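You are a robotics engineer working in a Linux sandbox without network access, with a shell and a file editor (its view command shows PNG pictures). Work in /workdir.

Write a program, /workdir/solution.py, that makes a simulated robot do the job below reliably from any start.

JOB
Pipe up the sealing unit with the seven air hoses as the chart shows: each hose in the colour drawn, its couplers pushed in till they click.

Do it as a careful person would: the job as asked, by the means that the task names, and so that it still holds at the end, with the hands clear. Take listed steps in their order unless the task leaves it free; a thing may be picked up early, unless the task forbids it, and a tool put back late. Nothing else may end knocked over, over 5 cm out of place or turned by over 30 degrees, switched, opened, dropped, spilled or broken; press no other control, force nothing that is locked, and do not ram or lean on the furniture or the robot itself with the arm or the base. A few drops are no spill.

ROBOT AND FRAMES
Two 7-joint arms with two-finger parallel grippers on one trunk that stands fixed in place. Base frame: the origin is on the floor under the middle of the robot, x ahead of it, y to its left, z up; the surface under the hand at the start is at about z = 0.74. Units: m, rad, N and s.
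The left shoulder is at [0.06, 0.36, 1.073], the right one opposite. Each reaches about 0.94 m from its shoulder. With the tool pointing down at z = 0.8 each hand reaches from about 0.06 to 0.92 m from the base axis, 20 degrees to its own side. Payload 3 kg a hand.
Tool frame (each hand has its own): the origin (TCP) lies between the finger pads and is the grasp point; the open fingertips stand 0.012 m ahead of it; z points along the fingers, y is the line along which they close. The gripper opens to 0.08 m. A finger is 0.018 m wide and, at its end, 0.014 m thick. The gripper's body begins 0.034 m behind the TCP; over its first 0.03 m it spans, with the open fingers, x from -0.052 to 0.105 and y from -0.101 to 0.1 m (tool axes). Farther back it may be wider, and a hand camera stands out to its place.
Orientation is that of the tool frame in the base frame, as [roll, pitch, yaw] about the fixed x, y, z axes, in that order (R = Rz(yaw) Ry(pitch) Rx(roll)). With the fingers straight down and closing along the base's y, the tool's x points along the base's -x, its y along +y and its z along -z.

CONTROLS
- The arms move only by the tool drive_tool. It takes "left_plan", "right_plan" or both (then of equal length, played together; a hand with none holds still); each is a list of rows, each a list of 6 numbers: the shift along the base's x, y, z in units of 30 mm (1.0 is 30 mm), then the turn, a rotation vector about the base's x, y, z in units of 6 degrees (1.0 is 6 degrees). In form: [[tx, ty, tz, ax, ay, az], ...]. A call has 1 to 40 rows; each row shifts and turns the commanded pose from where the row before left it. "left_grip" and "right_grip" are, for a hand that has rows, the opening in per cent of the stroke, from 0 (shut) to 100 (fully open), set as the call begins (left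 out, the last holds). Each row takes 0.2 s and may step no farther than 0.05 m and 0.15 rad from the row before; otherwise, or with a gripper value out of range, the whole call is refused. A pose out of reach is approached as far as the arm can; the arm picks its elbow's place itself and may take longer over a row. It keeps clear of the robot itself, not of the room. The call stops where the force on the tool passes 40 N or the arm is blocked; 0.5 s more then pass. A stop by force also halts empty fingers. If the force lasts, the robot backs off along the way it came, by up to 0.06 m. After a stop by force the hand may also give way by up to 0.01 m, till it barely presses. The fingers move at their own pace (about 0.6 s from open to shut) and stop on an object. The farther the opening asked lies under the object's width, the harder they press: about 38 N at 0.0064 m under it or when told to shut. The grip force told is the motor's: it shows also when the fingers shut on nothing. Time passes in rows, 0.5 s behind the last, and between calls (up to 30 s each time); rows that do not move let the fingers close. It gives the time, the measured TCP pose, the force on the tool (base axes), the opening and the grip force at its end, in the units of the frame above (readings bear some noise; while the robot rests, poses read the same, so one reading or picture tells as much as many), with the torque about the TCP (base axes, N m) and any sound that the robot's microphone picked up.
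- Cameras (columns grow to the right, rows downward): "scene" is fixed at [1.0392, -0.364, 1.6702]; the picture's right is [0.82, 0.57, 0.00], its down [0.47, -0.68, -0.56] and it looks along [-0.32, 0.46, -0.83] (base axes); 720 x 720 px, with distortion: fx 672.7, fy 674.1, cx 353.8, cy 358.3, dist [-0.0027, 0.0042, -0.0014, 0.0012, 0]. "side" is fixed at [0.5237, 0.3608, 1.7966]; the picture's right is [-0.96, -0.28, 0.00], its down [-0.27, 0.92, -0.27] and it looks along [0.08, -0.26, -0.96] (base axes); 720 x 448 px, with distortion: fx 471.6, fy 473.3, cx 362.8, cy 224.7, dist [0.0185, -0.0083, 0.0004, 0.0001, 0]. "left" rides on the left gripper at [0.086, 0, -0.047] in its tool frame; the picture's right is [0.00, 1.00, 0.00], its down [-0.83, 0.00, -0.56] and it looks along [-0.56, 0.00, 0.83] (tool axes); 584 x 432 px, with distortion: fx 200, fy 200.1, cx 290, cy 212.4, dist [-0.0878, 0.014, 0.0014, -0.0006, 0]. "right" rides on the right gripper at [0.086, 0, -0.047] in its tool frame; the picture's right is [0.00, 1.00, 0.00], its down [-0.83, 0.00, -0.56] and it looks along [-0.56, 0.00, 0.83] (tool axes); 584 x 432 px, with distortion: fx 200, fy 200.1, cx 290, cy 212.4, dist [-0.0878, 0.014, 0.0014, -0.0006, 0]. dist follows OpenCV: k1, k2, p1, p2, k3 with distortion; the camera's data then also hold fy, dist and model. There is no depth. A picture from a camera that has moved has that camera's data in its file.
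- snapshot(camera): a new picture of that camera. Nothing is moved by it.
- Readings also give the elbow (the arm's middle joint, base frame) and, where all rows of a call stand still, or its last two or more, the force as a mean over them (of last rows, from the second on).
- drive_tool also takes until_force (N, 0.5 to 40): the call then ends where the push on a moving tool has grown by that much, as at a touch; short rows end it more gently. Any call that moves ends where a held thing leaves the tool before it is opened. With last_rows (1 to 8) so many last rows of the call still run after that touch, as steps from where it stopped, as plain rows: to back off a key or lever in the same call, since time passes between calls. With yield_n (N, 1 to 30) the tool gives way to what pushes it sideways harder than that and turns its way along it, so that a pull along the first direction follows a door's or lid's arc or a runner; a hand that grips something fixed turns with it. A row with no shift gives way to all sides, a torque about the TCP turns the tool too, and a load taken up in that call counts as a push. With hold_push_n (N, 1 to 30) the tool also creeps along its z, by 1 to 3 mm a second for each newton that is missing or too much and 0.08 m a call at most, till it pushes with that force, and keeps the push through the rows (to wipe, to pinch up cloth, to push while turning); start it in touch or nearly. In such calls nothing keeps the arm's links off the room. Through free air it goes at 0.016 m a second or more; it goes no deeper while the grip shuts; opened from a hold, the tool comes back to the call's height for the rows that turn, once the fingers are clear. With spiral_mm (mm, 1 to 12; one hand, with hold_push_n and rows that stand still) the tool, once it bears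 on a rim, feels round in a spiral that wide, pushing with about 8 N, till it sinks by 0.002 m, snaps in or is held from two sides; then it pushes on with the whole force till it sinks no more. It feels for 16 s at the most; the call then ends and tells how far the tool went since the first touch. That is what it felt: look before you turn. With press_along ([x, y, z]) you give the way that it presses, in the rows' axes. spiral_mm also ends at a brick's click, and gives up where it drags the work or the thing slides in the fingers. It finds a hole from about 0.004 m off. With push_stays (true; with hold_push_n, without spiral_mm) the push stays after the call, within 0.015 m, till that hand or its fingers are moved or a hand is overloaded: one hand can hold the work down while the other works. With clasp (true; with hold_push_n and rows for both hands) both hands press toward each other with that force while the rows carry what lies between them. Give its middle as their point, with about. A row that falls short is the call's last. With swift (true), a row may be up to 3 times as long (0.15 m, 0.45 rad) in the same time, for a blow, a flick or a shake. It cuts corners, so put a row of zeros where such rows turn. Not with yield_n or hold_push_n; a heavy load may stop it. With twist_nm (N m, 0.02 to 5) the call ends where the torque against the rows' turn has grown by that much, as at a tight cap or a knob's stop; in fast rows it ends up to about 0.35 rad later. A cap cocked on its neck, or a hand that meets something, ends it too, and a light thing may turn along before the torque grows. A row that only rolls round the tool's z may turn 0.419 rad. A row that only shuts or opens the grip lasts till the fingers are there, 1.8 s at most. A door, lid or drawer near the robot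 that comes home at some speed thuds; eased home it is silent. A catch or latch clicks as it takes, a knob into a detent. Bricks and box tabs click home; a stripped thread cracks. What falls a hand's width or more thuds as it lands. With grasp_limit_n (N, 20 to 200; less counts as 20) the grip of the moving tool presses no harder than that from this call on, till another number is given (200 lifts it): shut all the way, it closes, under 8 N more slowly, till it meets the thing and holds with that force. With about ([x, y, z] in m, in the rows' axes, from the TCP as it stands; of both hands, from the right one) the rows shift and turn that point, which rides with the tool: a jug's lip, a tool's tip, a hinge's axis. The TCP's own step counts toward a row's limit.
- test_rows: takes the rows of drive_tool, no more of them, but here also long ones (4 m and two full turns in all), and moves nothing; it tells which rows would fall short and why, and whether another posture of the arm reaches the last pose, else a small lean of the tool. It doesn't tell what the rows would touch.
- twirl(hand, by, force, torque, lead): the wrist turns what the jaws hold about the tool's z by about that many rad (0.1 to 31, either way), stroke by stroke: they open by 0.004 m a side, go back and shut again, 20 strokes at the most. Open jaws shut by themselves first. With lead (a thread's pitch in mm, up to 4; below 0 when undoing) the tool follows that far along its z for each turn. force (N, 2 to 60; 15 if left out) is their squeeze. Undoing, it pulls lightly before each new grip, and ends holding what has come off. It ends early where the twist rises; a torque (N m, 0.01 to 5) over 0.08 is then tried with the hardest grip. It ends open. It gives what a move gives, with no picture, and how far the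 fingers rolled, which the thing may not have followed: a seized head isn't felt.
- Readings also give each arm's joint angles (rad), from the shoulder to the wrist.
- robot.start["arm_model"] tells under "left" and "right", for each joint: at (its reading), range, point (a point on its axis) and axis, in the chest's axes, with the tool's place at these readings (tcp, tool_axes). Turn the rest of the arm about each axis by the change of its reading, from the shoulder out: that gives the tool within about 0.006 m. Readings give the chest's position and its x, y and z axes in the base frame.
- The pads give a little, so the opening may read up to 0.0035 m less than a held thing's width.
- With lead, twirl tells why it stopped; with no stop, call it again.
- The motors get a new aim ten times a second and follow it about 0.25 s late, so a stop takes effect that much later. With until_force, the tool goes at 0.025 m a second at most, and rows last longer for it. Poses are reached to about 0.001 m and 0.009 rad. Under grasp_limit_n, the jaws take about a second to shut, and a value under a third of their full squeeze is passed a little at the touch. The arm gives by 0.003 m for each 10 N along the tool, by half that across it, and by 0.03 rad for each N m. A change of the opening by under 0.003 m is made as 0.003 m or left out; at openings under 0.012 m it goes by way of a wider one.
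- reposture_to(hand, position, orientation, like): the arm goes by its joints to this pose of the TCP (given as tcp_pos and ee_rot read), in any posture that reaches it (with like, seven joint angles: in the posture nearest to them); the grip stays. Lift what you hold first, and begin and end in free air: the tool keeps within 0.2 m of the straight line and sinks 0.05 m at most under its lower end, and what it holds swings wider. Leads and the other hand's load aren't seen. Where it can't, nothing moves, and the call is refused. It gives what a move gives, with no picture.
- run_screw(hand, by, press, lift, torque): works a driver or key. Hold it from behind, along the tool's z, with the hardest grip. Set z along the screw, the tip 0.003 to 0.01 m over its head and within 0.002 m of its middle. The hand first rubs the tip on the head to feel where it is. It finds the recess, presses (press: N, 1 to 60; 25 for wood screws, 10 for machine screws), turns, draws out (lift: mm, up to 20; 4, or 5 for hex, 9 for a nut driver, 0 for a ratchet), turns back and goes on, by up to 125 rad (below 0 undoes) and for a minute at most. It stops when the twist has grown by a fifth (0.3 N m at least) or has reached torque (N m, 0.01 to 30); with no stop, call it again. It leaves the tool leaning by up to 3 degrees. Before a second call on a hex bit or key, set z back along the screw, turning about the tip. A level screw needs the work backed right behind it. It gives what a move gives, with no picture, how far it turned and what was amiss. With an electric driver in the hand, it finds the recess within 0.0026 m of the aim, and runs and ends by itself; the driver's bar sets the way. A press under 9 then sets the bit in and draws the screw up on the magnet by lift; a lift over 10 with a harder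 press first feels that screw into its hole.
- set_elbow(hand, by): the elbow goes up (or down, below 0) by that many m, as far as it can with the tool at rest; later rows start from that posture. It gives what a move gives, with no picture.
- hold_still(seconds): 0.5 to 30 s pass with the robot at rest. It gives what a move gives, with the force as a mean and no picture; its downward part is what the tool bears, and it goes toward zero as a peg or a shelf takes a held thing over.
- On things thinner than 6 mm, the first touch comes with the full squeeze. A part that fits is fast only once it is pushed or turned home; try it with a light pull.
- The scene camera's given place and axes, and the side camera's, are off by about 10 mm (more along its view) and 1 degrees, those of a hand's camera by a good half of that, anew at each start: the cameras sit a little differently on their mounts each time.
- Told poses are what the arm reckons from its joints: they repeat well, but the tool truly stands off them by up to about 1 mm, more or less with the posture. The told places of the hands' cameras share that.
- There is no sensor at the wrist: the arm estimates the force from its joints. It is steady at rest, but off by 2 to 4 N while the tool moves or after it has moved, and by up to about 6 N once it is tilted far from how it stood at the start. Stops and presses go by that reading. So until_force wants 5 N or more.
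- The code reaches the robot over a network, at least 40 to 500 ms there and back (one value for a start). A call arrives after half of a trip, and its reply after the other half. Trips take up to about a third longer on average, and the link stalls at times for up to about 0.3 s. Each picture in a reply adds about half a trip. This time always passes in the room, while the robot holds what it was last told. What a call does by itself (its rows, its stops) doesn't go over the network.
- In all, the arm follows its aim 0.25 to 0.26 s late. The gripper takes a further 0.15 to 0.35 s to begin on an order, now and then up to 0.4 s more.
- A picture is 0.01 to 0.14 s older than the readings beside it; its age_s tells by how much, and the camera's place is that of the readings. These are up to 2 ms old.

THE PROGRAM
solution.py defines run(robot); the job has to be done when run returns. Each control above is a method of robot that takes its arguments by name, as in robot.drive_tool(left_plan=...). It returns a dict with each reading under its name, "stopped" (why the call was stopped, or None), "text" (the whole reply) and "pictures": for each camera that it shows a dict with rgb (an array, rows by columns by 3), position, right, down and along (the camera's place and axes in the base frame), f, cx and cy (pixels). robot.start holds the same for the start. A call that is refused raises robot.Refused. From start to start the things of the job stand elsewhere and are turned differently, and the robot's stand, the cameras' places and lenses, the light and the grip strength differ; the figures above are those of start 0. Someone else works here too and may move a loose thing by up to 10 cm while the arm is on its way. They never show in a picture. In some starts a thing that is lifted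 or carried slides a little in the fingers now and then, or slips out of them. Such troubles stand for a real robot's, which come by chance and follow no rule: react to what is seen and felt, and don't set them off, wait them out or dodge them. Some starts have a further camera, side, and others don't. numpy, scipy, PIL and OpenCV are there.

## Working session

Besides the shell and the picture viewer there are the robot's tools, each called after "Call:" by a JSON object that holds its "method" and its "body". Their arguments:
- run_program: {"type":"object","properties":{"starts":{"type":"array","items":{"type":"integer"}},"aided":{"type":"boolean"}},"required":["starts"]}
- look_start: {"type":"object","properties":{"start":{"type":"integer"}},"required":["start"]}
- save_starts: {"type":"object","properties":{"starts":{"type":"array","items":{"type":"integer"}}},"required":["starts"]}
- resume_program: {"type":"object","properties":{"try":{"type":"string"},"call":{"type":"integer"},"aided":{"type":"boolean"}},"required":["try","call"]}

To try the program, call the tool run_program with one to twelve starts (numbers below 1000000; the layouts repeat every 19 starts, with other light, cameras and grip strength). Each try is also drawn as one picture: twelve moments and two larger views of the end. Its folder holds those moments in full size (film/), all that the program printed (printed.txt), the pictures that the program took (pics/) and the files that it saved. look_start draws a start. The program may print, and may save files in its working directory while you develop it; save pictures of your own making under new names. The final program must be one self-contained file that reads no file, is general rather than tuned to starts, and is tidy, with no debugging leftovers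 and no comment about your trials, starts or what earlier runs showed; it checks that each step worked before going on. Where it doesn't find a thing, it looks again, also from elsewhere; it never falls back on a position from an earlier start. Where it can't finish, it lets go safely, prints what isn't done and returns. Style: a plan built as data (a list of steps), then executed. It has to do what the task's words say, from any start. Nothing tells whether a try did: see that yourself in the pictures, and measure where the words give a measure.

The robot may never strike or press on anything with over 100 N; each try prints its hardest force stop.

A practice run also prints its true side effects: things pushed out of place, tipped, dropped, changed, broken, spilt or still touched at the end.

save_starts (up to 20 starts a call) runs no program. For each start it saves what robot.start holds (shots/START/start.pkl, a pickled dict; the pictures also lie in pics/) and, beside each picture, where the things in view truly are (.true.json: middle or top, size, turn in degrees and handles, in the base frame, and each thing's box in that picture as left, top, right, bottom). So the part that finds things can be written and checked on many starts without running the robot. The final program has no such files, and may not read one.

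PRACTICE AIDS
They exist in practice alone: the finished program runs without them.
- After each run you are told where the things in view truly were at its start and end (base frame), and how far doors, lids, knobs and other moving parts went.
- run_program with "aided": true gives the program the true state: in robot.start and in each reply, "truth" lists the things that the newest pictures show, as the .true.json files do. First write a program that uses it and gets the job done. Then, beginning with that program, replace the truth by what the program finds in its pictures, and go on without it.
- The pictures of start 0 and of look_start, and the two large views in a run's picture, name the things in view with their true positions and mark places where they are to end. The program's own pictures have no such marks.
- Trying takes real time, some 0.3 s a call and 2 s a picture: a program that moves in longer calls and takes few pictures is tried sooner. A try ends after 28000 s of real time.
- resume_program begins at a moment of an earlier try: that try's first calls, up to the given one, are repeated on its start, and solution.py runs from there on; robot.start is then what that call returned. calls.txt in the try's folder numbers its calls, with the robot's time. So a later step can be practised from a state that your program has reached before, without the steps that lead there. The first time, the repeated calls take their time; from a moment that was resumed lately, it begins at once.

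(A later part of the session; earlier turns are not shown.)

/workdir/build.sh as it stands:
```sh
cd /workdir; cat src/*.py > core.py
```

```bash
cd /workdir; cat src/70_job.py devrun.py t14.py
```

```text
# ---------------------------------------------------------------- doing the job

class Setback(Exception):
    """A step went otherwise than meant and has to be tried again."""


@dataclass(eq=False)
class Step:
    """One line of the chart: a hose of this colour between two ports."""
    ports: tuple
    colour: str
    tries: int = 0

    def __str__(self):
        return f"{self.colour} hose {' to '.join(self.ports)}"


class Fitter:
    def __init__(self, robot):
        self.robot, self.arms = robot, []
        self.plugged, self.shunned, self.earlier = {}, [], []

    # Moving.

    def go(self, arm, *waypoints, **options):
        stopped = arm.move(*waypoints, **options)
        if stopped:
            raise Setback(stopped)

    def travel(self, arm, pose, opening=None):
        """Take an empty hand to a pose, above everything on the table and with the other one parked."""
        for other in self.arms:
            if other is not arm:
                self.park(other)
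        self.rise(arm)
        self.go(arm, pose, step=0.048, opening=opening)

    def rise(self, arm):
        if arm.pose[2] < TRAVEL_HEIGHT - 0.012:
            arm.shift(z=TRAVEL_HEIGHT - arm.pose[2], step=0.03, ease=2)

    def park(self, arm):
        pose = np.array([-0.2, 0.5 * arm.side, 0.27, 0, 0])
        if np.abs(arm.pose - pose)[:3].max() > 0.02:
            self.rise(arm)
            arm.move(pose, step=0.048)

    def let_go(self, arm):
        arm.set_opening(max(arm.read("gripper_width") + 0.0055, 0.013))
        self.rise(arm)

    # Looking.

    def find_unit(self):
        poses = [pose for picture in self.robot.start["pictures"].values() for pose in unit_from_buttons(picture)]
        x, y, yaw = np.median(poses, 0)
        self.arms = [Arm(self.robot, hand, Frame(x, y, TABLE_Z, yaw)) for hand in SIDES]
        for arm in self.arms:
            pictures = []
            for pose in ([-0.15, 0.24, 0.2, 0, -12], [-0.08, 0.17, 0.16, 0, 0], [-0.05, 0.17, 0.14, 20, 30],
                         [-0.08, 0.2, 0.12, -40, 15]):
                self.travel(arm, np.multiply(pose, [1, arm.side, 1, arm.side, 1]), STROKE)
                pictures.append(arm.snapshot())
            frame, arm.mount, sound = calibrate(pictures, arm.frame)
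            arm.refer_to(frame)

    def survey(self, ys, first=None):
        """Look down on the table at these places along it."""
        first = first or min(self.arms, key=lambda arm: abs(arm.pose[1]))
        views = []
        for y in sorted(ys, key=lambda y: -first.side * y):
            pose = [-0.135, y, 0.22, 0, -12]
            arm = first if first.reaches(pose) else next(arm for arm in self.arms if arm is not first)
            self.travel(arm, pose, STROKE)
            views.append(arm.look())
        return Scene(views)

    def plugged_coupler(self, port):
        return Coupler(self.plugged[port], port_mouth(port) - [0.016, 0, 0], 0.0)

    # Handling.

    def check_hold(self, hold):
        """Look closely at what is to be taken, and correct the hold."""
        arm, hose, pose = hold.arm, hold.hose, hold.pose.copy()
        above = pose + [*0.03 * heading(pose[3])[:2], TRAVEL_HEIGHT - 0.01 - pose[2], 0, 0]
        if not arm.reaches(above):
            above[:2] = pose[:2]
        self.travel(arm, above, hold.opening)
        scene = Scene([arm.look()])
        if hold.point is not None:
            offsets = np.arange(-0.012, 0.0121, 0.0005)
            shifts = np.outer(offsets, heading(pose[3] + 90))
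            layer = cv2.GaussianBlur(scene.layers[hose.near.colour], (0, 0), 1.0)
            match = Scene.read(layer, hose.path[hold.point - 2:hold.point + 3] + shifts[:, None]).mean(1)
            best = np.argmax(match - 15 * np.abs(offsets))
            if match[best] < 0.45:
                raise Setback("the hose is no longer where it was seen")
            return replace(hold, pose=pose + [*shifts[best][:2], -0.0008, 0, 0])
        for coupler in scene.couplers:
            if coupler.colour == hose.near.colour and distance(coupler.place, hose.near.place) < 0.013:
                strand = scene.strand(coupler, 0.06)
                near = Hose(coupler, None, strand.path(len(strand.beams) - 1, 0), 0.0)
                better = Choices(scene, near, self.arms, self.plugged).grasp(arm)
                if better and better.cost < hold.cost + 2:
                    return replace(better, hose=replace(hose, near=coupler))
        raise Setback("the coupler does not lie as it was seen")

    def take(self, hold):
        self.shunned.append(hold.pose[:3])
        hold = self.check_hold(hold)
        arm = hold.arm
        if abs(hold.pose[3] - arm.pose[3]) > 20:
            self.go(arm, np.r_[hold.pose[:2], arm.pose[2], hold.pose[3:]])
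        self.go(arm, hold.pose + [0, 0, 0.075, 0, 0], hold.pose + [0, 0, 0.02, 0, 0], step=0.025, ease=2,
                opening=hold.opening)
        arm.move(hold.pose, step=0.005, ease=1, until_force=16)
        short = arm.measured()[2] - hold.pose[2]
        if short > 0.005:
            raise Setback("something lies under the fingers")
        width = arm.set_opening(0.0)
        low, high = (0.0115, 0.0145) if hold.point is None else (0.0012, 0.0045)
        if not low < width < high:
            arm.set_opening(max(hold.opening, width + 0.005))
            raise Setback(f"the fingers closed to {1000 * width:.1f} mm")
        self.shunned.pop()
        return replace(hold, pose=hold.pose + [0, 0, max(arm.measured()[2] - hold.pose[2], 0), 0, 0])

    def carry(self, arm, *waypoints, **options):
        width = arm.read("gripper_width")
        self.go(arm, *waypoints, **options)
        if arm.read("gripper_width") < 0.5 * width:
            raise Setback("the hose slipped out of the fingers")

    def put_down(self, hold, way):
        arm = hold.arm
        self.carry(arm, arm.pose + [0, 0, max(0.7 * (way[0][2] - arm.pose[2]), 0.05), 0, 0], way[0], ease=5)
        self.carry(arm, *way[1:], step=0.025)
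        if hold.point is None:
            arm.shift(z=hold.pose[2] + 0.002 - arm.pose[2], step=0.005, ease=1, until_force=10)
        self.let_go(arm)

    def push_home(self, hold, port):
        """Push the held coupler into a port; tell whether it clicked."""
        arm, lift = hold.arm, hold.pose[2] - GRASP_HEIGHT
        self.carry(arm, before_port(port, 0.042, lift + 0.004), before_port(port, 0.032, lift), step=0.015, ease=2)
        arm.snapshot()
        arm.drive([arm.pose] * 4, hold_push_n=26, spiral_mm=5, press_along=arm.frame.axes[:, 0].tolist())
        return "snap" in arm.reading["text"]

    def plug(self, choices, hold, port, anchor=None):
        arm = hold.arm
        if self.push_home(hold, port):
            self.plugged[port] = hold.hose.near.colour
            self.let_go(arm)
            print(f"port {port}: clicked")
            return
        self.carry(arm, arm.pose - [0.025, 0, 0, 0, 0], step=0.006, ease=1)
        self.carry(arm, before_port(port, 0.08, 0.05))
        shift = choices.shifting(hold, [port], anchor)
        self.put_down(hold, shift[1] if shift else [hold.pose + [0, 0, z, 0, 0] for z in (0.06, 0.012)])
        raise Setback(f"no click at port {port}")

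    # The two halves of a step.

    def distrust(self, hold):
        return sum(distance(hold.pose, place) < 0.015 for place in self.shunned)

    def shift_options(self, choices, ports, anchor=None):
        options = []
        for arm in self.arms:
            for hold in (choices.grasp(arm), choices.pinch(arm, 0.05 if anchor else HOSE_LENGTH / 2, self.shunned)):
                shift = hold and choices.shifting(hold, ports, anchor)
                if shift:
                    options.append((hold.cost + self.distrust(hold) + shift[0] - 0.5 * arm.side * hold.pose[1],
                                    hold, shift[1]))
        return options

    def plug_first_end(self, steps):
        """Begin whichever of the steps is easiest, or move a hose so that one can be begun."""
        scene = self.survey((0.33, 0.0, -0.33))
        self.earlier, direct, shifts = scene.couplers, [], []
        for hose in scene.hoses():
            fitting = [step for step in steps if step.colour == hose.near.colour]
            if not fitting:
                continue
            choices = Choices(scene, hose, self.arms, self.plugged)
            ends = [hose.near.place, (hose.far or hose.near).place]
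            base = choices.burden() - 8 * np.mean(ends, 0)[0] + 3.0 * (hose.far is None)
            crossing = {step: 2.0 * (PORTS[step.ports[1]] * hose.path[:, 1].mean() < -0.02) for step in fitting}
            holds = [hold for arm in self.arms if (hold := choices.grasp(arm))]
            for step, hold in itertools.product(fitting, holds):
                for port, mate in itertools.permutations(step.ports):
                    laying = hold.arm.serves(port) and choices.laying(hold, port, mate)
                    if laying:
                        cost = (base + crossing[step] + hold.cost + self.distrust(hold) + laying[0]
                                + 3 * abs(PORTS[port] - PORTS[mate]))
                        direct.append((cost, choices, hold, port, *laying[1:]))
            step = min(fitting, key=crossing.get)
            shifts.append((base + crossing[step] + 0.8 * any(hand_fits(c.place, c.yaw, self.plugged)
                                                         for c in (hose.near, hose.far or hose.near)) + 0.5, choices, step))
        best, shift = cheapest(direct), None
        for base, choices, step in sorted(shifts, key=lambda option: option[0]):
            if base < min(option[0] for option in (best, shift, (np.inf,)) if option):
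                options = [(base + cost, *rest) for cost, *rest in self.shift_options(choices, step.ports)]
                shift = cheapest(options + ([shift] if shift else []))
        if shift and (not best or shift[0] < best[0]):
            print(f"moving a {shift[1].hose.near.colour} hose to a free place", shift[0], best and best[0])
            self.put_down(self.take(shift[1]), shift[2])
        elif best:
            _, choices, hold, port, lifting, lowering = best
            print("first", port, hold.arm.hand, best[0], hold.cost, hold.pose, lifting[1])
            hold = self.take(hold)
            self.carry(hold.arm, hold.pose + [0, 0, 0.12, 0, 0], *lifting, step=0.045, ease=6)
            self.carry(hold.arm, *lowering, before_port(port, 0.06, 0.04), step=0.03, ease=4)
            self.landing = np.array(lifting[1][:3])
            self.plug(choices, hold, port)
        else:
            raise Setback("no hose of a wanted colour can be taken")

    def plug_second_end(self, step):
        anchor, port = sorted(step.ports, key=lambda port: port not in self.plugged)
        middle = 0.35 * PORTS[anchor] + 0.65 * self.landing[1]
        scene = self.survey([middle if step.tries % 3 == 0 else PORTS[anchor] + 0.1 * (-1) ** step.tries])
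        step.tries += 1
        root = self.plugged_coupler(anchor)
        hose = next(hose for hose in scene.hoses([root]) if hose.near is root)
        if hose.far is None:
            raise Setback(f"the free end of the hose on port {anchor} is not in sight")
        choices = Choices(scene, replace(hose.reversed(), far=None), self.arms, self.plugged)
        holds = [hold for arm in self.arms if arm.serves(port) and (hold := choices.grasp(arm))]
        best = cheapest([(hold.cost + self.distrust(hold) + 0.5 * abs(hold.arm.pose[1]), hold) for hold in holds])
        if not best or best[0] > 1.5:
            shift = cheapest(self.shift_options(choices, [port], anchor))
            if shift and (not best or shift[0] + 0.5 < best[0]):
                print(f"moving the free end of the {step}", shift[0], best and best[0])
                self.put_down(self.take(shift[1]), shift[2])
                self.landing, step.tries = np.array(shift[2][0][:3]), 0
                return
        if not best:
            raise Setback(f"the free end of the {step} cannot be taken")
        print("second", port, best[1].arm.hand, best[0], best[1].pose, hose.doubt)
        hold = self.take(best[1])
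        apex = [-0.19, np.clip(0.5 * (hold.pose[1] + PORTS[port]), PORTS[anchor] - 0.28, PORTS[anchor] + 0.28),
                0.17, 0.3 * hold.pose[3], LEAN]
        self.carry(hold.arm, hold.pose + [0, 0, 0.07, 0, 0], apex, before_port(port, 0.1, 0.07),
                   before_port(port, 0.06, 0.04), step=0.03)
        self.plug(choices, hold, port, anchor)

    def recover(self):
        for arm in self.arms:
            if arm.read("gripper_width") < 0.015:
                arm.set_opening(0.02)
            self.rise(arm)


def run(robot):
    plan = [Step((one, other), colour) for one, other, colour in CHART]
    fitter = Fitter(robot)
    fitter.find_unit()
    for _ in range(32):
        begun = [step for step in plan if sum(port in fitter.plugged for port in step.ports) == 1]
        waiting = [step for step in plan if not any(port in fitter.plugged for port in step.ports)]
        try:
            if begun:
                fitter.plug_second_end(begun[0])
            elif waiting:
                fitter.plug_first_end(waiting)
            else:
                break
        except Setback as setback:
            print("setback:", setback)
            fitter.recover()
    for arm in fitter.arms:
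        fitter.park(arm)
    for step in plan:
        if not all(port in fitter.plugged for port in step.ports):
            print("not done:", step)
"""wraps core with logging"""
import sys,os,pickle,time,importlib.util,shutil,builtins,traceback
sys.path.insert(0,'/workdir')
import numpy as np, cv2
cv2.setNumThreads(1)
np.set_printoptions(precision=3,suppress=True,linewidth=200)
import core, dev
def run(robot):
    shutil.copy('/workdir/core.py','core_used.txt')
    out=open('out.txt','w',buffering=1); st={'t':0,'n':0,'k':0}; os.makedirs('dbg',exist_ok=True)
    def P(*a): print(f"[{st['t']:.0f}s c{st['n']}]",*[round(x,2) if isinstance(x,float) else np.array(x) if isinstance(x,list) else x for x in a],file=out)
    core.print=P
    d0=core.Arm.drive
    def drive(a,poses,opening=None,**o):
        r=d0(a,poses,opening,**o); st['t']=a.reading['t']; st['n']+=1
        ex=[l[:150] for l in a.reading['text'].split('\n') if not l.startswith(('t:','left_','right_','chest','left joints','right joints','stops so far'))]
        m=a.measured(); e=m-np.array(poses[-1])
        P('   .',a.hand[0],len(poses),np.array2string(m,precision=4),'err',(e*[1e3,1e3,1e3,1,1]).round(1),'F',a.read('ft_force'),'w',a.read('gripper_width'),a.read('grip_force'),' | '.join(ex)); return r
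    core.Arm.drive=drive
    s0=core.Arm.snapshot
    def snapshot(a):
        p=s0(a); st['n']+=1
        pickle.dump((a.hand,{k:v for k,v in p.items() if k!='rgb'},np.r_[a.frame.origin,a.frame.yaw],a.mount,a.pose,sys._getframe(1).f_code.co_name+'/'+sys._getframe(2).f_code.co_name),open(f"dbg/{st['n']:03d}.pkl",'wb')); return p
    core.Arm.snapshot=snapshot
    h0=core.Scene.hoses
    def hoses(sc,*a,**k):
        H=h0(sc,*a,**k); st['im']=dev.sceneimg(sc,H); st['f']=f"dbg/{st['n']:03d}_scene.jpg"; cv2.imwrite(st['f'],st['im'][120:570,60:1220]); return H
    core.Scene.hoses=hoses
    t0=core.Fitter.take
    def take(f,hold,*a,**k):
        if 'im' in st:
            R=core.rectangle(hold.pose,hold.pose[3],-.01,.012,hold.opening/2+.014,.002)
            cv2.polylines(st['im'],[cv2.convexHull(np.array([dev.tpx(p) for p in R]))],True,(0,255,0),1); cv2.imwrite(st['f'],st['im'][120:570,60:1220])
        return t0(f,hold,*a,**k)
    core.Fitter.take=take
    i0=core.Fitter.__init__
    def init(f,*a): i0(f,*a); st['fit']=f
    core.Fitter.__init__=init
    c=time.process_time()
    try: core.run(robot)
    except Exception: P('CRASH',traceback.format_exc()); print('CRASH')
    f=st['fit']; P('END',len(f.plugged),'cpu',time.process_time()-c); print('plugged',len(f.plugged))
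    if os.path.exists('/workdir/FINALSURVEY'):
        sc=f.survey((.17,-.17)); cv2.imwrite('dbg/end.jpg',dev.sceneimg(sc)[120:570,60:1220])
from dev import *
import core,time,cProfile
from core import *
np.set_printoptions(precision=3,suppress=True,linewidth=200)
cal=pickle.load(open('cal.pkl','rb'))
class R: pass
class Stop(Exception): pass
for s in range(19,38,2):
    r=R(); r.start=pickle.load(open(f'shots/{s-19}/start.pkl','rb'))
    f=Fitter(r); f.arms=[Arm(r,h,Frame(*cal[s,h][0])) for h in SIDES]
    sc=Scene([View(cal[s,h][2][0],Frame(*cal[s,h][0]),cal[s,h][1]) for h in SIDES])
    f.survey=lambda ys:sc
    def take(h): print('   ',h.arm.hand,h.pose,h.point,round(h.cost,2)); raise Stop
    f.take=take; t=time.time()
    print(s-19,cal[s,'left'][0][:2],[[p for p in PORTS if a.serves(p)][-1 if a.side>0 else 0] for a in f.arms])
    try: f.plug_first_end([Step((a,b),c) for a,b,c in CHART])
    except Stop: print('   ',round(time.time()-t,1))
```

View /workdir/start0/pics/000_scene.png

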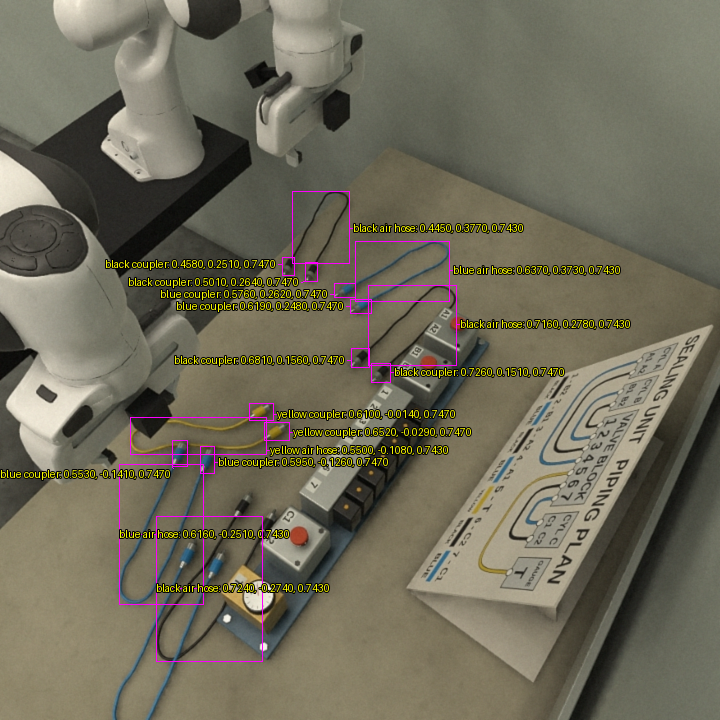

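```bash
cd /workdir; cat dev.py; cat mont.py; sed -i 's/shifts.append((base + crossing\[step\] + 0.8 \* any(/shifts.append((base + crossing[step] + 2.0 * any(/' src/70_job.py; sh build.sh; python3 t14.py
```

```text
import numpy as np, cv2, json, pickle, glob
from mont import mont
def loadpic(f):
    d=json.load(open(f.replace('.png','.json')))
    d={k:(np.array(v) if isinstance(v,list) else v) for k,v in d.items()}
    d['rgb']=np.ascontiguousarray(cv2.imread(f)[:,:,::-1]); return d
def zoom(im,x0,y0,x1,y1,s,grid=20):
    if isinstance(im,str): im=cv2.imread(im)
    o=cv2.resize(im[y0:y1,x0:x1],None,fx=s,fy=s,interpolation=cv2.INTER_CUBIC)
    for x in range(-(-x0//grid)*grid,x1,grid):
        u=int((x-x0+.5)*s); cv2.line(o,(u,0),(u,8),(0,0,255)); cv2.putText(o,str(x),(u+2,18),0,0.4,(0,0,255))
    for y in range(-(-y0//grid)*grid,y1,grid):
        u=int((y-y0+.5)*s); cv2.line(o,(0,u),(8,u),(0,0,255)); cv2.putText(o,str(y),(10,u+4),0,0.4,(0,0,255))
    return o
def Kof(p): return np.array([[p['f'],0,p['cx']],[0,p['fy'],p['cy']],[0,0,1.]])
def Rof(p):
    U,_,V=np.linalg.svd(np.array([p['right'],p['down'],p['along']]).T); return U@V
def rays(p,uv):
    n=cv2.undistortPointsIter(np.array(uv,float).reshape(-1,1,2),Kof(p),p['dist'],None,None,(3,50,1e-9)).reshape(-1,2)
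    d=np.c_[n,np.ones(len(n))]@Rof(p).T
    return d/np.linalg.norm(d,axis=1)[:,None]
def tri(os,ds):
    A=sum(np.eye(3)-np.outer(d,d) for d in ds); b=sum((np.eye(3)-np.outer(d,d))@o for o,d in zip(os,ds))
    return np.linalg.solve(A,b)
def proj(p,X,R=None,t=None):
    R=Rof(p) if R is None else R; t=p['position'] if t is None else t
    c=(np.asarray(X)-t)@R; x=c[...,0]/c[...,2]; y=c[...,1]/c[...,2]
    k1,k2,p1,p2,k3=p['dist']; r2=x*x+y*y; g=1+r2*(k1+r2*(k2+r2*k3))
    return np.stack([p['f']*(x*g+2*p1*x*y+p2*(r2+2*x*x))+p['cx'],p['fy']*(y*g+p1*(r2+2*y*y)+2*p2*x*y)+p['cy']],-1)
def topimg(tv,layers=False):
    if layers:
        L=tv.layers; im=np.full(tv.seen.shape+(3,),200.)
        for n,c in (('steel',(255,0,255)),('black',(0,0,0)),('blue',(255,100,0)),('yellow',(0,200,255))):
            im+=L[n][...,None]*(np.array(c)-200.)
    else: im=tv.shades[...,::-1]*140
    im=np.clip(im*(0.5+0.5*tv.seen[...,None]),0,255).astype(np.uint8)
    return np.ascontiguousarray(im[::-1,::-1])
def tpx(p): 
    p=np.asarray(p); return (int(round(1279-(p[1]+0.64)*1000)),int(round(619-(p[0]+0.42)*1000)))
def drawc(im,cs,txt=True):
    for c in cs:
        d=np.array([np.cos(np.radians(c.yaw)),np.sin(np.radians(c.yaw)),0])
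        cv2.line(im,tpx(c.place),tpx(c.place+0.04*d),(0,0,255),1,cv2.LINE_AA); cv2.circle(im,tpx(c.place),2,(0,255,0),-1)
        if txt: cv2.putText(im,'%.2f'%c.score,tpx(c.place+[0.012,0,0]),0,0.45,(0,0,200),1)
    return im
def sceneimg(sc,hoses=()):
    import core
    sl=np.array([core.distance(t.POINTS,t.view.origin)/t.view.origin[2]+9.0*~t.seen for t in sc.tops]).argmin(0)[::-1,::-1]
    im=np.ascontiguousarray(np.choose(sl[...,None],[topimg(t) for t in sc.tops]))
    cols=[(0,0,255),(0,255,0),(255,0,255),(0,140,255),(255,255,0),(255,255,255),(128,0,255),(0,255,255)]; done=[]
    for h in hoses:
        if h.near in done: continue
        done+=[h.near,h.far]
        cv2.polylines(im,[np.array([tpx(p) for p in h.path])],False,cols[len(done)//2%8],1,cv2.LINE_AA)
        cv2.putText(im,'%.0f/%d%s'%(h.doubt,len(h.path)*4,'' if h.far else '?'),tpx(h.path[len(h.path)//2]),0,0.55,cols[len(done)//2%8],1)
    return drawc(im,sc.couplers)
import sys, cv2, numpy as np
def mont(ims, out, cols=2, scale=1.0, rot=False, labels=None):
    L=[]
    for i,im in enumerate(ims):
        lab=None
        if isinstance(im,str): lab=im.split('/')[-1]; im=cv2.imread(im)
        if labels: lab=labels[i]
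        if rot: im=cv2.rotate(im,cv2.ROTATE_180)
        im=cv2.resize(im,None,fx=scale,fy=scale,interpolation=cv2.INTER_CUBIC if scale>=1 else cv2.INTER_AREA)
        if lab: cv2.putText(im,lab,(3,14),0,0.5,(0,0,255),1)
        L.append(im)
    h=max(i.shape[0] for i in L); w=max(i.shape[1] for i in L)
    rows=(len(L)+cols-1)//cols
    M=np.zeros((rows*h,cols*w,3),np.uint8)
    for k,i in enumerate(L): M[k//cols*h:k//cols*h+i.shape[0],k%cols*w:k%cols*w+i.shape[1]]=i
    cv2.imwrite(out,M)
if __name__=='__main__':
    out,cols,scale,rot=sys.argv[1:5]
    mont(sys.argv[5:],out,int(cols),float(scale),rot=='1')
0 [0.76 0.  ] ['6', '2']
moving a black hose to a free place 1.0889772329828142 1.8649152520410697
    left [-0.037  0.372  0.014 -7.708 10.   ] 51 0.06
    3.1
2 [0.659 0.   ] ['C2', 'B1']
moving a blue hose to a free place 1.6652868124014855 1.7150362291506005
    right [-0.137 -0.467  0.014 -8.67  10.   ] 52 0.03
    3.6
4 [0.66 0.05] ['C2', 'B2']
moving a black hose to a free place 1.121077544256659 1.2114428134234596
    left [-0.155  0.475  0.014 22.642 10.   ] 51 0.02
    4.6
6 [ 0.71 -0.1 ] ['5', 'A2']
moving a blue hose to a free place 1.6371662785379506 2.0655906280935725
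    left [ -0.148   0.264   0.014 -65.91   10.   ] 52 0.01
    3.1
8 [0.76 0.  ] ['6', '2']
moving a black hose to a free place 1.6083329271485591 1.6518044128091984
    left [-0.015  0.402  0.014 63.084 10.   ] 41 0.26
    3.4
10 [0.76 0.  ] ['6', '2']
first C1 right 1.6871953484676756 0.5628028 [-0.126 -0.185  0.014 95.75  10.   ] [np.float64(-0.175), np.float64(0.10500000000000001), 0.48, 0, 10.0]
    right [-0.126 -0.185  0.014 95.75  10.   ] None 0.56
    2.9
12 [ 0.66 -0.1 ] ['7', 'A2']
moving a black hose to a free place 1.4337857655989943 1.7185275713857244
    left [ -0.047   0.452   0.014 -14.717  10.   ] 52 0.0
    5.1
14 [0.71  0.051] ['C2', '1']
moving a black hose to a free place 1.3442422825620328 2.2543388427297373
    left [  0.002   0.355   0.014 -53.705  10.   ] 55 0.09
    3.3
16 [0.66 0.05] ['C2', 'B2']
moving a black hose to a free place 1.208342059094525 1.9982439604562223
    left [ -0.035   0.369   0.014 -17.78   10.   ] 52 0.0
    4.2
18 [ 0.71 -0.05] ['7', 'B1']
first 1 left 1.7741373128995 0.0 [  -0.135    0.11     0.014 -123.75    10.   ] [np.float64(-0.175), np.float64(0.42999999999999994), 0.48, 0, 10.0]
    left [  -0.135    0.11     0.014 -123.75    10.   ] None 0.0
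    3.6
```

Call:
{"method": "run_program", "body": {"starts": [0,2,10,18]}}

```text
start 0: the program ran to its end; ended at 335 s after 147 calls; force stops 0; side effects: none; picture: runs/010_start0/film.png
truly, at the start (base frame, m): black air hose middle [0.445, 0.377, 0.743]; black coupler middle [0.458, 0.251, 0.747], turned -164.0 degrees; black coupler middle [0.501, 0.264, 0.747], turned -164.0 degrees; blue air hose middle [0.616, -0.251, 0.743]; blue coupler middle [0.553, -0.141, 0.747], turned -169.0 degrees; blue coupler middle [0.595, -0.126, 0.747], turned 124.0 degrees; black air hose middle [0.716, 0.278, 0.743]; black coupler middle [0.681, 0.156, 0.747], turned 0.0 degrees; black coupler middle [0.726, 0.151, 0.747], turned 153.0 degrees; blue air hose middle [0.637, 0.373, 0.743]; blue coupler middle [0.576, 0.262, 0.747], turned 137.0 degrees; blue coupler middle [0.619, 0.248, 0.747], turned 136.0 degrees; yellow air hose middle [0.55, -0.108, 0.743]; yellow coupler middle [0.61, -0.014, 0.747], turned 147.0 degrees; yellow coupler middle [0.652, -0.029, 0.747], turned 130.0 degrees; black air hose middle [0.724, -0.274, 0.743]
truly, at the end (base frame, m): black air hose middle [0.445, 0.377, 0.743]; black coupler middle [0.458, 0.251, 0.747], turned -164.0 degrees; black coupler middle [0.501, 0.264, 0.747], turned -164.0 degrees; blue air hose middle [0.626, -0.111, 0.77]; blue coupler middle [0.748, -0.145, 0.782], turned 89.0 degrees; blue coupler middle [0.748, -0.09, 0.782], turned -92.0 degrees; black air hose middle [0.526, 0.158, 0.739]; black coupler middle [0.748, 0.145, 0.781], turned -91.0 degrees; black coupler middle [0.388, 0.173, 0.615], turned -148.0 degrees; blue air hose middle [0.634, 0.368, 0.743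]; blue coupler middle [0.582, 0.249, 0.747], turned 154.0 degrees; blue coupler middle [0.602, 0.254, 0.747], turned -16.0 degrees; yellow air hose middle [0.554, -0.114, 0.743]; yellow coupler middle [0.609, -0.014, 0.747], turned 3.0 degrees; yellow coupler middle [0.652, -0.029, 0.747], turned 151.0 degrees; black air hose middle [0.724, -0.274, 0.743]
plugged 3

start 2: the program ran to its end; ended at 688 s after 292 calls; force stops 0; side effects: none; picture: runs/010_start2/film.png
truly, at the start (base frame, m): black air hose middle [0.371, 0.399, 0.743]; black coupler middle [0.394, 0.275, 0.747], turned 27.0 degrees; black coupler middle [0.436, 0.291, 0.747], turned -168.0 degrees; blue air hose middle [0.457, -0.242, 0.743]; blue coupler middle [0.505, -0.125, 0.747], turned 140.0 degrees; blue coupler middle [0.543, -0.149, 0.747], turned 82.0 degrees; black air hose middle [0.63, 0.29, 0.743]; black coupler middle [0.557, 0.189, 0.747], turned -28.0 degrees; black coupler middle [0.595, 0.167, 0.747], turned 142.0 degrees; blue air hose middle [0.471, 0.226, 0.743]; blue coupler middle [0.469, 0.096, 0.747], turned 179.0 degrees; blue coupler middle [0.511, 0.113, 0.747], turned -165.0 degrees; yellow air hose middle [0.484, -0.09, 0.743]; yellow coupler middle [0.499, 0.028, 0.747], turned 165.0 degrees; yellow coupler middle [0.544, 0.026, 0.747], turned 160.0 degrees; black air hose middle [0.617, -0.273, 0.743]
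truly, at the end (base frame, m): black air hose middle [0.549, 0.146, 0.761]; black coupler middle [0.648, 0.235, 0.782], turned 91.0 degrees; black coupler middle [0.647, 0.031, 0.783], turned 68.0 degrees; blue air hose middle [0.527, -0.122, 0.77]; blue coupler middle [0.648, -0.145, 0.782], turned -90.0 degrees; blue coupler middle [0.648, -0.09, 0.782], turned -93.0 degrees; black air hose middle [0.561, 0.133, 0.758]; black coupler middle [0.648, 0.145, 0.782], turned 90.0 degrees; black coupler middle [0.647, 0.091, 0.782], turned 88.0 degrees; blue air hose middle [0.531, 0.111, 0.761]; blue coupler middle [0.648, 0.18, 0.782], turned -100.0 degrees; blue coupler middle [0.648, 0.06, 0.782], turned 88.0 degrees; yellow air hose middle [0.54, -0.137, 0.781]; yellow coupler middle [0.648, -0.25, 0.782], turned 89.0 degrees; yellow coupler middle [0.647, -0.031, 0.782], turned -83.0 degrees; black air hose middle [0.532, -0.11, 0.768]
plugged 14

start 10: the program ran to its end; ended at 701 s after 292 calls; force stops 1, the hardest at 40 N; side effects: none; picture: runs/010_start10/film.png
truly, at the start (base frame, m): black air hose middle [0.446, 0.367, 0.742]; black coupler middle [0.477, 0.244, 0.747], turned -156.0 degrees; black coupler middle [0.518, 0.263, 0.747], turned -156.0 degrees; blue air hose middle [0.524, -0.322, 0.744]; blue coupler middle [0.468, -0.209, 0.747], turned 36.0 degrees; blue coupler middle [0.509, -0.196, 0.747], turned 10.0 degrees; black air hose middle [0.569, 0.247, 0.744]; black coupler middle [0.602, 0.124, 0.747], turned -158.0 degrees; black coupler middle [0.644, 0.144, 0.747], turned -157.0 degrees; blue air hose middle [0.554, 0.361, 0.743]; blue coupler middle [0.577, 0.237, 0.747], turned 33.0 degrees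; blue coupler middle [0.619, 0.254, 0.747], turned -176.0 degrees; yellow air hose middle [0.549, -0.1, 0.743]; yellow coupler middle [0.604, 0.013, 0.747], turned 134.0 degrees; yellow coupler middle [0.642, -0.011, 0.747], turned 138.0 degrees; black air hose middle [0.56, -0.209, 0.743]
truly, at the end (base frame, m): black air hose middle [0.638, 0.134, 0.761]; black coupler middle [0.748, 0.235, 0.782], turned 90.0 degrees; black coupler middle [0.747, 0.031, 0.782], turned -94.0 degrees; blue air hose middle [0.648, 0.136, 0.767]; blue coupler middle [0.748, 0.0, 0.782], turned -89.0 degrees; blue coupler middle [0.748, 0.27, 0.782], turned -90.0 degrees; black air hose middle [0.632, 0.116, 0.764]; black coupler middle [0.748, 0.145, 0.782], turned -84.0 degrees; black coupler middle [0.747, 0.091, 0.782], turned -86.0 degrees; blue air hose middle [0.629, 0.128, 0.762]; blue coupler middle [0.748, 0.18, 0.782], turned 90.0 degrees; blue coupler middle [0.748, 0.061, 0.782], turned 67.0 degrees; yellow air hose middle [0.642, -0.132, 0.766]; yellow coupler middle [0.748, -0.25, 0.782], turned 86.0 degrees; yellow coupler middle [0.747, -0.029, 0.782], turned 88.0 degrees; black air hose middle [0.633, -0.117, 0.769]
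plugged 14

start 18: the program ran to its end; ended at 810 s after 352 calls; force stops 4, the hardest at 40 N; side effects: none; picture: runs/010_start18/film.png
truly, at the start (base frame, m): black air hose middle [0.626, 0.171, 0.743]; black coupler middle [0.535, 0.082, 0.747], turned -28.0 degrees; black coupler middle [0.571, 0.056, 0.747], turned 113.0 degrees; blue air hose middle [0.543, -0.277, 0.743]; blue coupler middle [0.51, -0.177, 0.747], turned -147.0 degrees; blue coupler middle [0.545, -0.149, 0.747], turned 60.0 degrees; black air hose middle [0.608, 0.31, 0.743]; black coupler middle [0.588, 0.185, 0.747], turned 8.0 degrees; black coupler middle [0.634, 0.185, 0.747], turned 149.0 degrees; blue air hose middle [0.421, 0.255, 0.743]; blue coupler middle [0.458, 0.134, 0.747], turned -170.0 degrees; blue coupler middle [0.498, 0.155, 0.747], turned -179.0 degrees; yellow air hose middle [0.489, -0.176, 0.743]; yellow coupler middle [0.475, -0.073, 0.747], turned -164.0 degrees; yellow coupler middle [0.514, -0.05, 0.747], turned 174.0 degrees; black air hose middle [0.634, -0.312, 0.743]
truly, at the end (base frame, m): black air hose middle [0.578, 0.07, 0.756]; black coupler middle [0.698, 0.095, 0.782], turned -82.0 degrees; black coupler middle [0.697, 0.041, 0.782], turned 98.0 degrees; blue air hose middle [0.583, -0.171, 0.758]; blue coupler middle [0.698, -0.195, 0.782], turned -87.0 degrees; blue coupler middle [0.698, -0.14, 0.782], turned 93.0 degrees; black air hose middle [0.586, 0.262, 0.756]; black coupler middle [0.695, 0.186, 0.783], turned 57.0 degrees; black coupler middle [0.508, 0.255, 0.747], turned -94.0 degrees; blue air hose middle [0.596, 0.086, 0.762]; blue coupler middle [0.698, -0.05, 0.782], turned -90.0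 degrees; blue coupler middle [0.698, 0.22, 0.782], turned -84.0 degrees; yellow air hose middle [0.591, -0.191, 0.763]; yellow coupler middle [0.698, -0.3, 0.782], turned -88.0 degrees; yellow coupler middle [0.698, -0.08, 0.782], turned 101.0 degrees; black air hose middle [0.593, -0.211, 0.765]
plugged 14
```

```bash
cd /workdir; for s in 0 2 10 18; do echo == $s; grep -v '    \. ' runs/010_start$s/out.txt | cut -c1-170 | uniq -f2 | head -60; done
```

```text
== 0
[45s c25] moving a black hose to a free place 1.06 1.69
[83s c41] first 7 right 1.69 0.0 [ -0.163  -0.13    0.014 109.25   10.   ] [-0.175 -0.28   0.48   0.    10.   ]
[122s c53] port 7: clicked
[124s c55] second C1 right 0.11 [ -0.235  -0.408   0.014 -94.5    10.   ] 3.0
[150s c66] port C1: clicked
[161s c73] first B2 left 2.07 0.06957676 [ -0.203   0.28    0.014 -11.5    10.   ] [-0.175 -0.045  0.48   0.    10.   ]
[197s c85] port B2: clicked
[199s c87] setback: the free end of the hose on port B2 is not in sight
[326s c142] not done: black hose 1 to B2
[326s c142] not done: blue hose 2 to B1
[326s c142] not done: black hose 3 to A2
[326s c142] not done: blue hose 4 to A1
[326s c142] not done: yellow hose 5 to T
[326s c142] not done: black hose 6 to C2
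[326s c142] END 3 cpu 103.5
== 2
[42s c25] first 7 right 1.52 0.0079621775 [-0.119 -0.153  0.014 57.75  10.   ] [-0.175 -0.28   0.48   0.    10.   ]
[85s c38] port 7: clicked
[87s c40] second C1 right 0.11 [ -0.219  -0.328   0.014 -91.5    10.   ] 6.83
[113s c51] port C1: clicked
[123s c58] moving a black hose to a free place 1.57 2.03
[162s c74] moving a black hose to a free place 2.05 2.33
[199s c90] first 1 left 2.19 0.0 [  -0.2      0.037    0.014 -153.      10.   ] [-0.145  0.46   0.48   0.    10.   ]
[245s c102] port 1: clicked
[248s c104] second B2 left 0.17 [-0.192  0.388  0.014 46.25  10.   ] 15.32
[271s c115] port B2: clicked
[281s c122] first B1 left 2.19 0.0 [ -0.192   0.1     0.014 -68.5    10.   ] [-0.175 -0.01   0.48   0.    10.   ]
[318s c135] port B1: clicked
[320s c137] second 2 left 0.43 [ -0.219  -0.094   0.014 -97.     10.   ] 4.9
[353s c148] port 2: clicked
[363s c155] first C2 right 2.45 0.05210521 [-0.177 -0.263  0.014 93.    10.   ] [-0.175  0.04   0.48   0.    10.   ]
[400s c167] port C2: clicked
[402s c169] moving the free end of the black hose 6 to C2 0.27 3.19
[425s c180] second 6 right 0.03 [-0.226 -0.001  0.014 79.25  10.   ] 6.48
[451s c191] port 6: clicked
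[462s c198] first 3 left 2.7 0.0 [ -0.225   0.295   0.014 -70.     10.   ] [-0.175  0.25   0.48   0.    10.   ]
[497s c210] port 3: clicked
[499s c212] second A2 left 0.09 [-0.241  0.361  0.014 88.5   10.   ] 20.39
[524s c223] port A2: clicked
[534s c230] first T right 3.32 0.013630721 [-0.164  0.02   0.014 84.5   10.   ] [-0.175  0.     0.48   0.    10.   ]
[570s c242] port T: clicked
[572s c244] second 5 right 0.04 [-0.212  0.053  0.014 72.25  10.   ] 12.12
[603s c255] port 5: clicked
[613s c262] first A1 left 4.64 0.3798446 [-0.115 -0.243  0.014 53.25  10.   ] [-0.175 -0.04   0.48   0.    10.   ]
[650s c274] port A1: clicked
[652s c276] second 4 left 0.03 [  -0.268    0.069    0.014 -107.      10.   ] 9.66
[678s c287] port 4: clicked
[682s c288] END 14 cpu 125.26
== 10
[45s c25] first C1 right 1.74 0.58269554 [-0.126 -0.185  0.014 96.5   10.   ] [-0.175  0.105  0.48   0.    10.   ]
[88s c38] port C1: clicked
[90s c40] moving the free end of the blue hose 7 to C1 0.33 1.74
[119s c52] second 7 right 0.26 [-0.216  0.028  0.014 78.5   10.   ] 8.26
[149s c64] port 7: clicked
[160s c71] first B2 left 1.67 0.046080783 [ -0.158   0.126   0.014 -66.     10.   ] [-0.205 -0.045  0.48   0.    10.   ]
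[198s c83] port B2: clicked
[201s c85] second 1 left 0.19 [  -0.313   -0.134    0.014 -108.5     10.   ] 9.95
[228s c96] port 1: clicked
[239s c103] first 2 left 1.79 0.0 [ -0.142   0.258   0.014 -67.5    10.   ] [-0.175  0.4    0.48   0.    10.   ]
[280s c116] port 2: clicked
[282s c118] second B1 left 0.14 [-0.195  0.395  0.014 86.25  10.   ] 4.42
[307s c129] port B1: clicked
[317s c136] first T right 2.24 0.0 [-0.158  0.009  0.014 56.25  10.   ] [-0.175 -0.03   0.48   0.    10.   ]
[355s c148] port T: clicked
[357s c150] second 5 right 0.05 [-0.166  0.018  0.014 77.    10.   ] 14.76
[383s c161] port 5: clicked
[394s c168] first 3 left 2.87 0.0 [ -0.243   0.268   0.014 -66.25   10.   ] [-0.175  0.25   0.48   0.    10.   ]
[427s c180] port 3: clicked
[429s c182] second A2 left 0.09 [-0.202  0.373  0.014 81.5   10.   ] 12.12
[454s c193] port A2: clicked
[464s c200] first 4 left 5.27 0.01078562 [  -0.29    -0.214    0.014 -251.5     10.   ] [-0.175  0.28   0.48   0.    10.   ]
[516s c214] port 4: clicked
[518s c216] second A1 left 0.09 [-0.205  0.362  0.014 94.5   10.   ] 6.35
[542s c227] port A1: clicked
[552s c234] first C2 right 3.51 0.0075882217 [-0.155 -0.093  0.014 60.    10.   ] [-0.175  0.01   0.48   0.    10.   ]
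[561s c236] setback: the coupler does not lie as it was seen
[575s c243] moving a black hose to a free place 8.79 10.61
[615s c260] first C2 right 2.14 0.0 [-0.215 -0.059  0.014 67.75  10.   ] [-0.175  0.04   0.48   0.    10.   ]
[654s c273] port C2: clicked
[657s c275] second 6 right 0.02 [-0.207 -0.002  0.014 87.75  10.   ] 6.55
[689s c286] port 6: clicked
[692s c287] END 14 cpu 124.76
== 18
[40s c25] first 1 left 1.71 0.0 [  -0.134    0.109    0.014 -125.5     10.   ] [-0.175  0.43   0.48   0.    10.   ]
[82s c37] port 1: clicked
[84s c39] moving the free end of the black hose 1 to B2 0.79 2.7
[108s c50] second B2 left 0.04 [  -0.183    0.107    0.014 -213.      10.   ] 8.16
[140s c61] port B2: clicked
[150s c68] first 7 right 2.0 0.12140618 [ -0.161  -0.103   0.014 124.5    10.   ] [-0.175 -0.31   0.48   0.    10.   ]
[205s c85] setback: no click at port 7
[217s c92] first A2 left 2.37 0.0 [  -0.181    0.217    0.014 -134.5     10.   ] [-0.205  0.015  0.48   0.    10.   ]
[257s c104] port A2: clicked
[260s c106] second 3 left 0.05 [ -0.265   0.018   0.014 -97.     10.   ] 12.24
[286s c117] port 3: clicked
[296s c124] first 7 right 2.88 0.34857076 [-0.15  -0.186  0.014 27.75  10.   ] [-0.175 -0.34   0.48   0.    10.   ]
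[332s c136] port 7: clicked
[334s c138] second C1 right 0.13 [  -0.222   -0.257    0.014 -123.75    10.   ] 6.85
[360s c149] port C1: clicked
[370s c156] moving a black hose to a free place 3.17 4.42
[404s c173] first 6 right 2.41 0.42978296 [ -0.136  -0.328   0.014 101.25   10.   ] [-0.145 -0.43   0.48   0.    10.   ]
[443s c186] port 6: clicked
[445s c188] moving the free end of the black hose 6 to C2 0.62 1.72
[467s c199] second C2 right 0.14 [ -0.15   -0.366   0.014 -93.     10.   ] 14.47
[490s c210] port C2: clicked
[500s c217] first B1 right 3.93 8.163262e-05 [-0.074 -0.295  0.014 20.    10.   ] [-0.205 -0.13   0.48   0.    10.   ]
[536s c230] port B1: clicked
[538s c232] moving the free end of the blue hose 2 to B1 2.62 3.16
[565s c244] second 2 left 0.1 [  -0.185    0.216    0.014 -154.5     10.   ] 6.67
[594s c255] port 2: clicked
[604s c262] first 5 right 4.42 0.039283052 [ -0.19   -0.005   0.014 120.     10.   ] [-0.175 -0.31   0.48   0.    10.   ]
[644s c274] port 5: clicked
[646s c276] second T right 0.11 [  -0.217   -0.227    0.014 -115.5     10.   ] 8.96
[673s c287] port T: clicked
[682s c294] moving a blue hose to a free place 4.55 13.91
[720s c310] first A1 left 2.88 0.021239974 [ -0.197   0.27    0.014 -55.5    10.   ] [-0.175 -0.01   0.48   0.    10.   ]
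[755s c323] port A1: clicked
[757s c325] moving the free end of the blue hose 4 to A1 0.73 1.72
[771s c331] setback: the fingers closed to 4.6 mm
[776s c335] second 4 left 0.57 [ -0.134   0.052   0.014 -35.5    10.   ] 6.01
[799s c346] port 4: clicked
[802s c347] END 14 cpu 153.44
```

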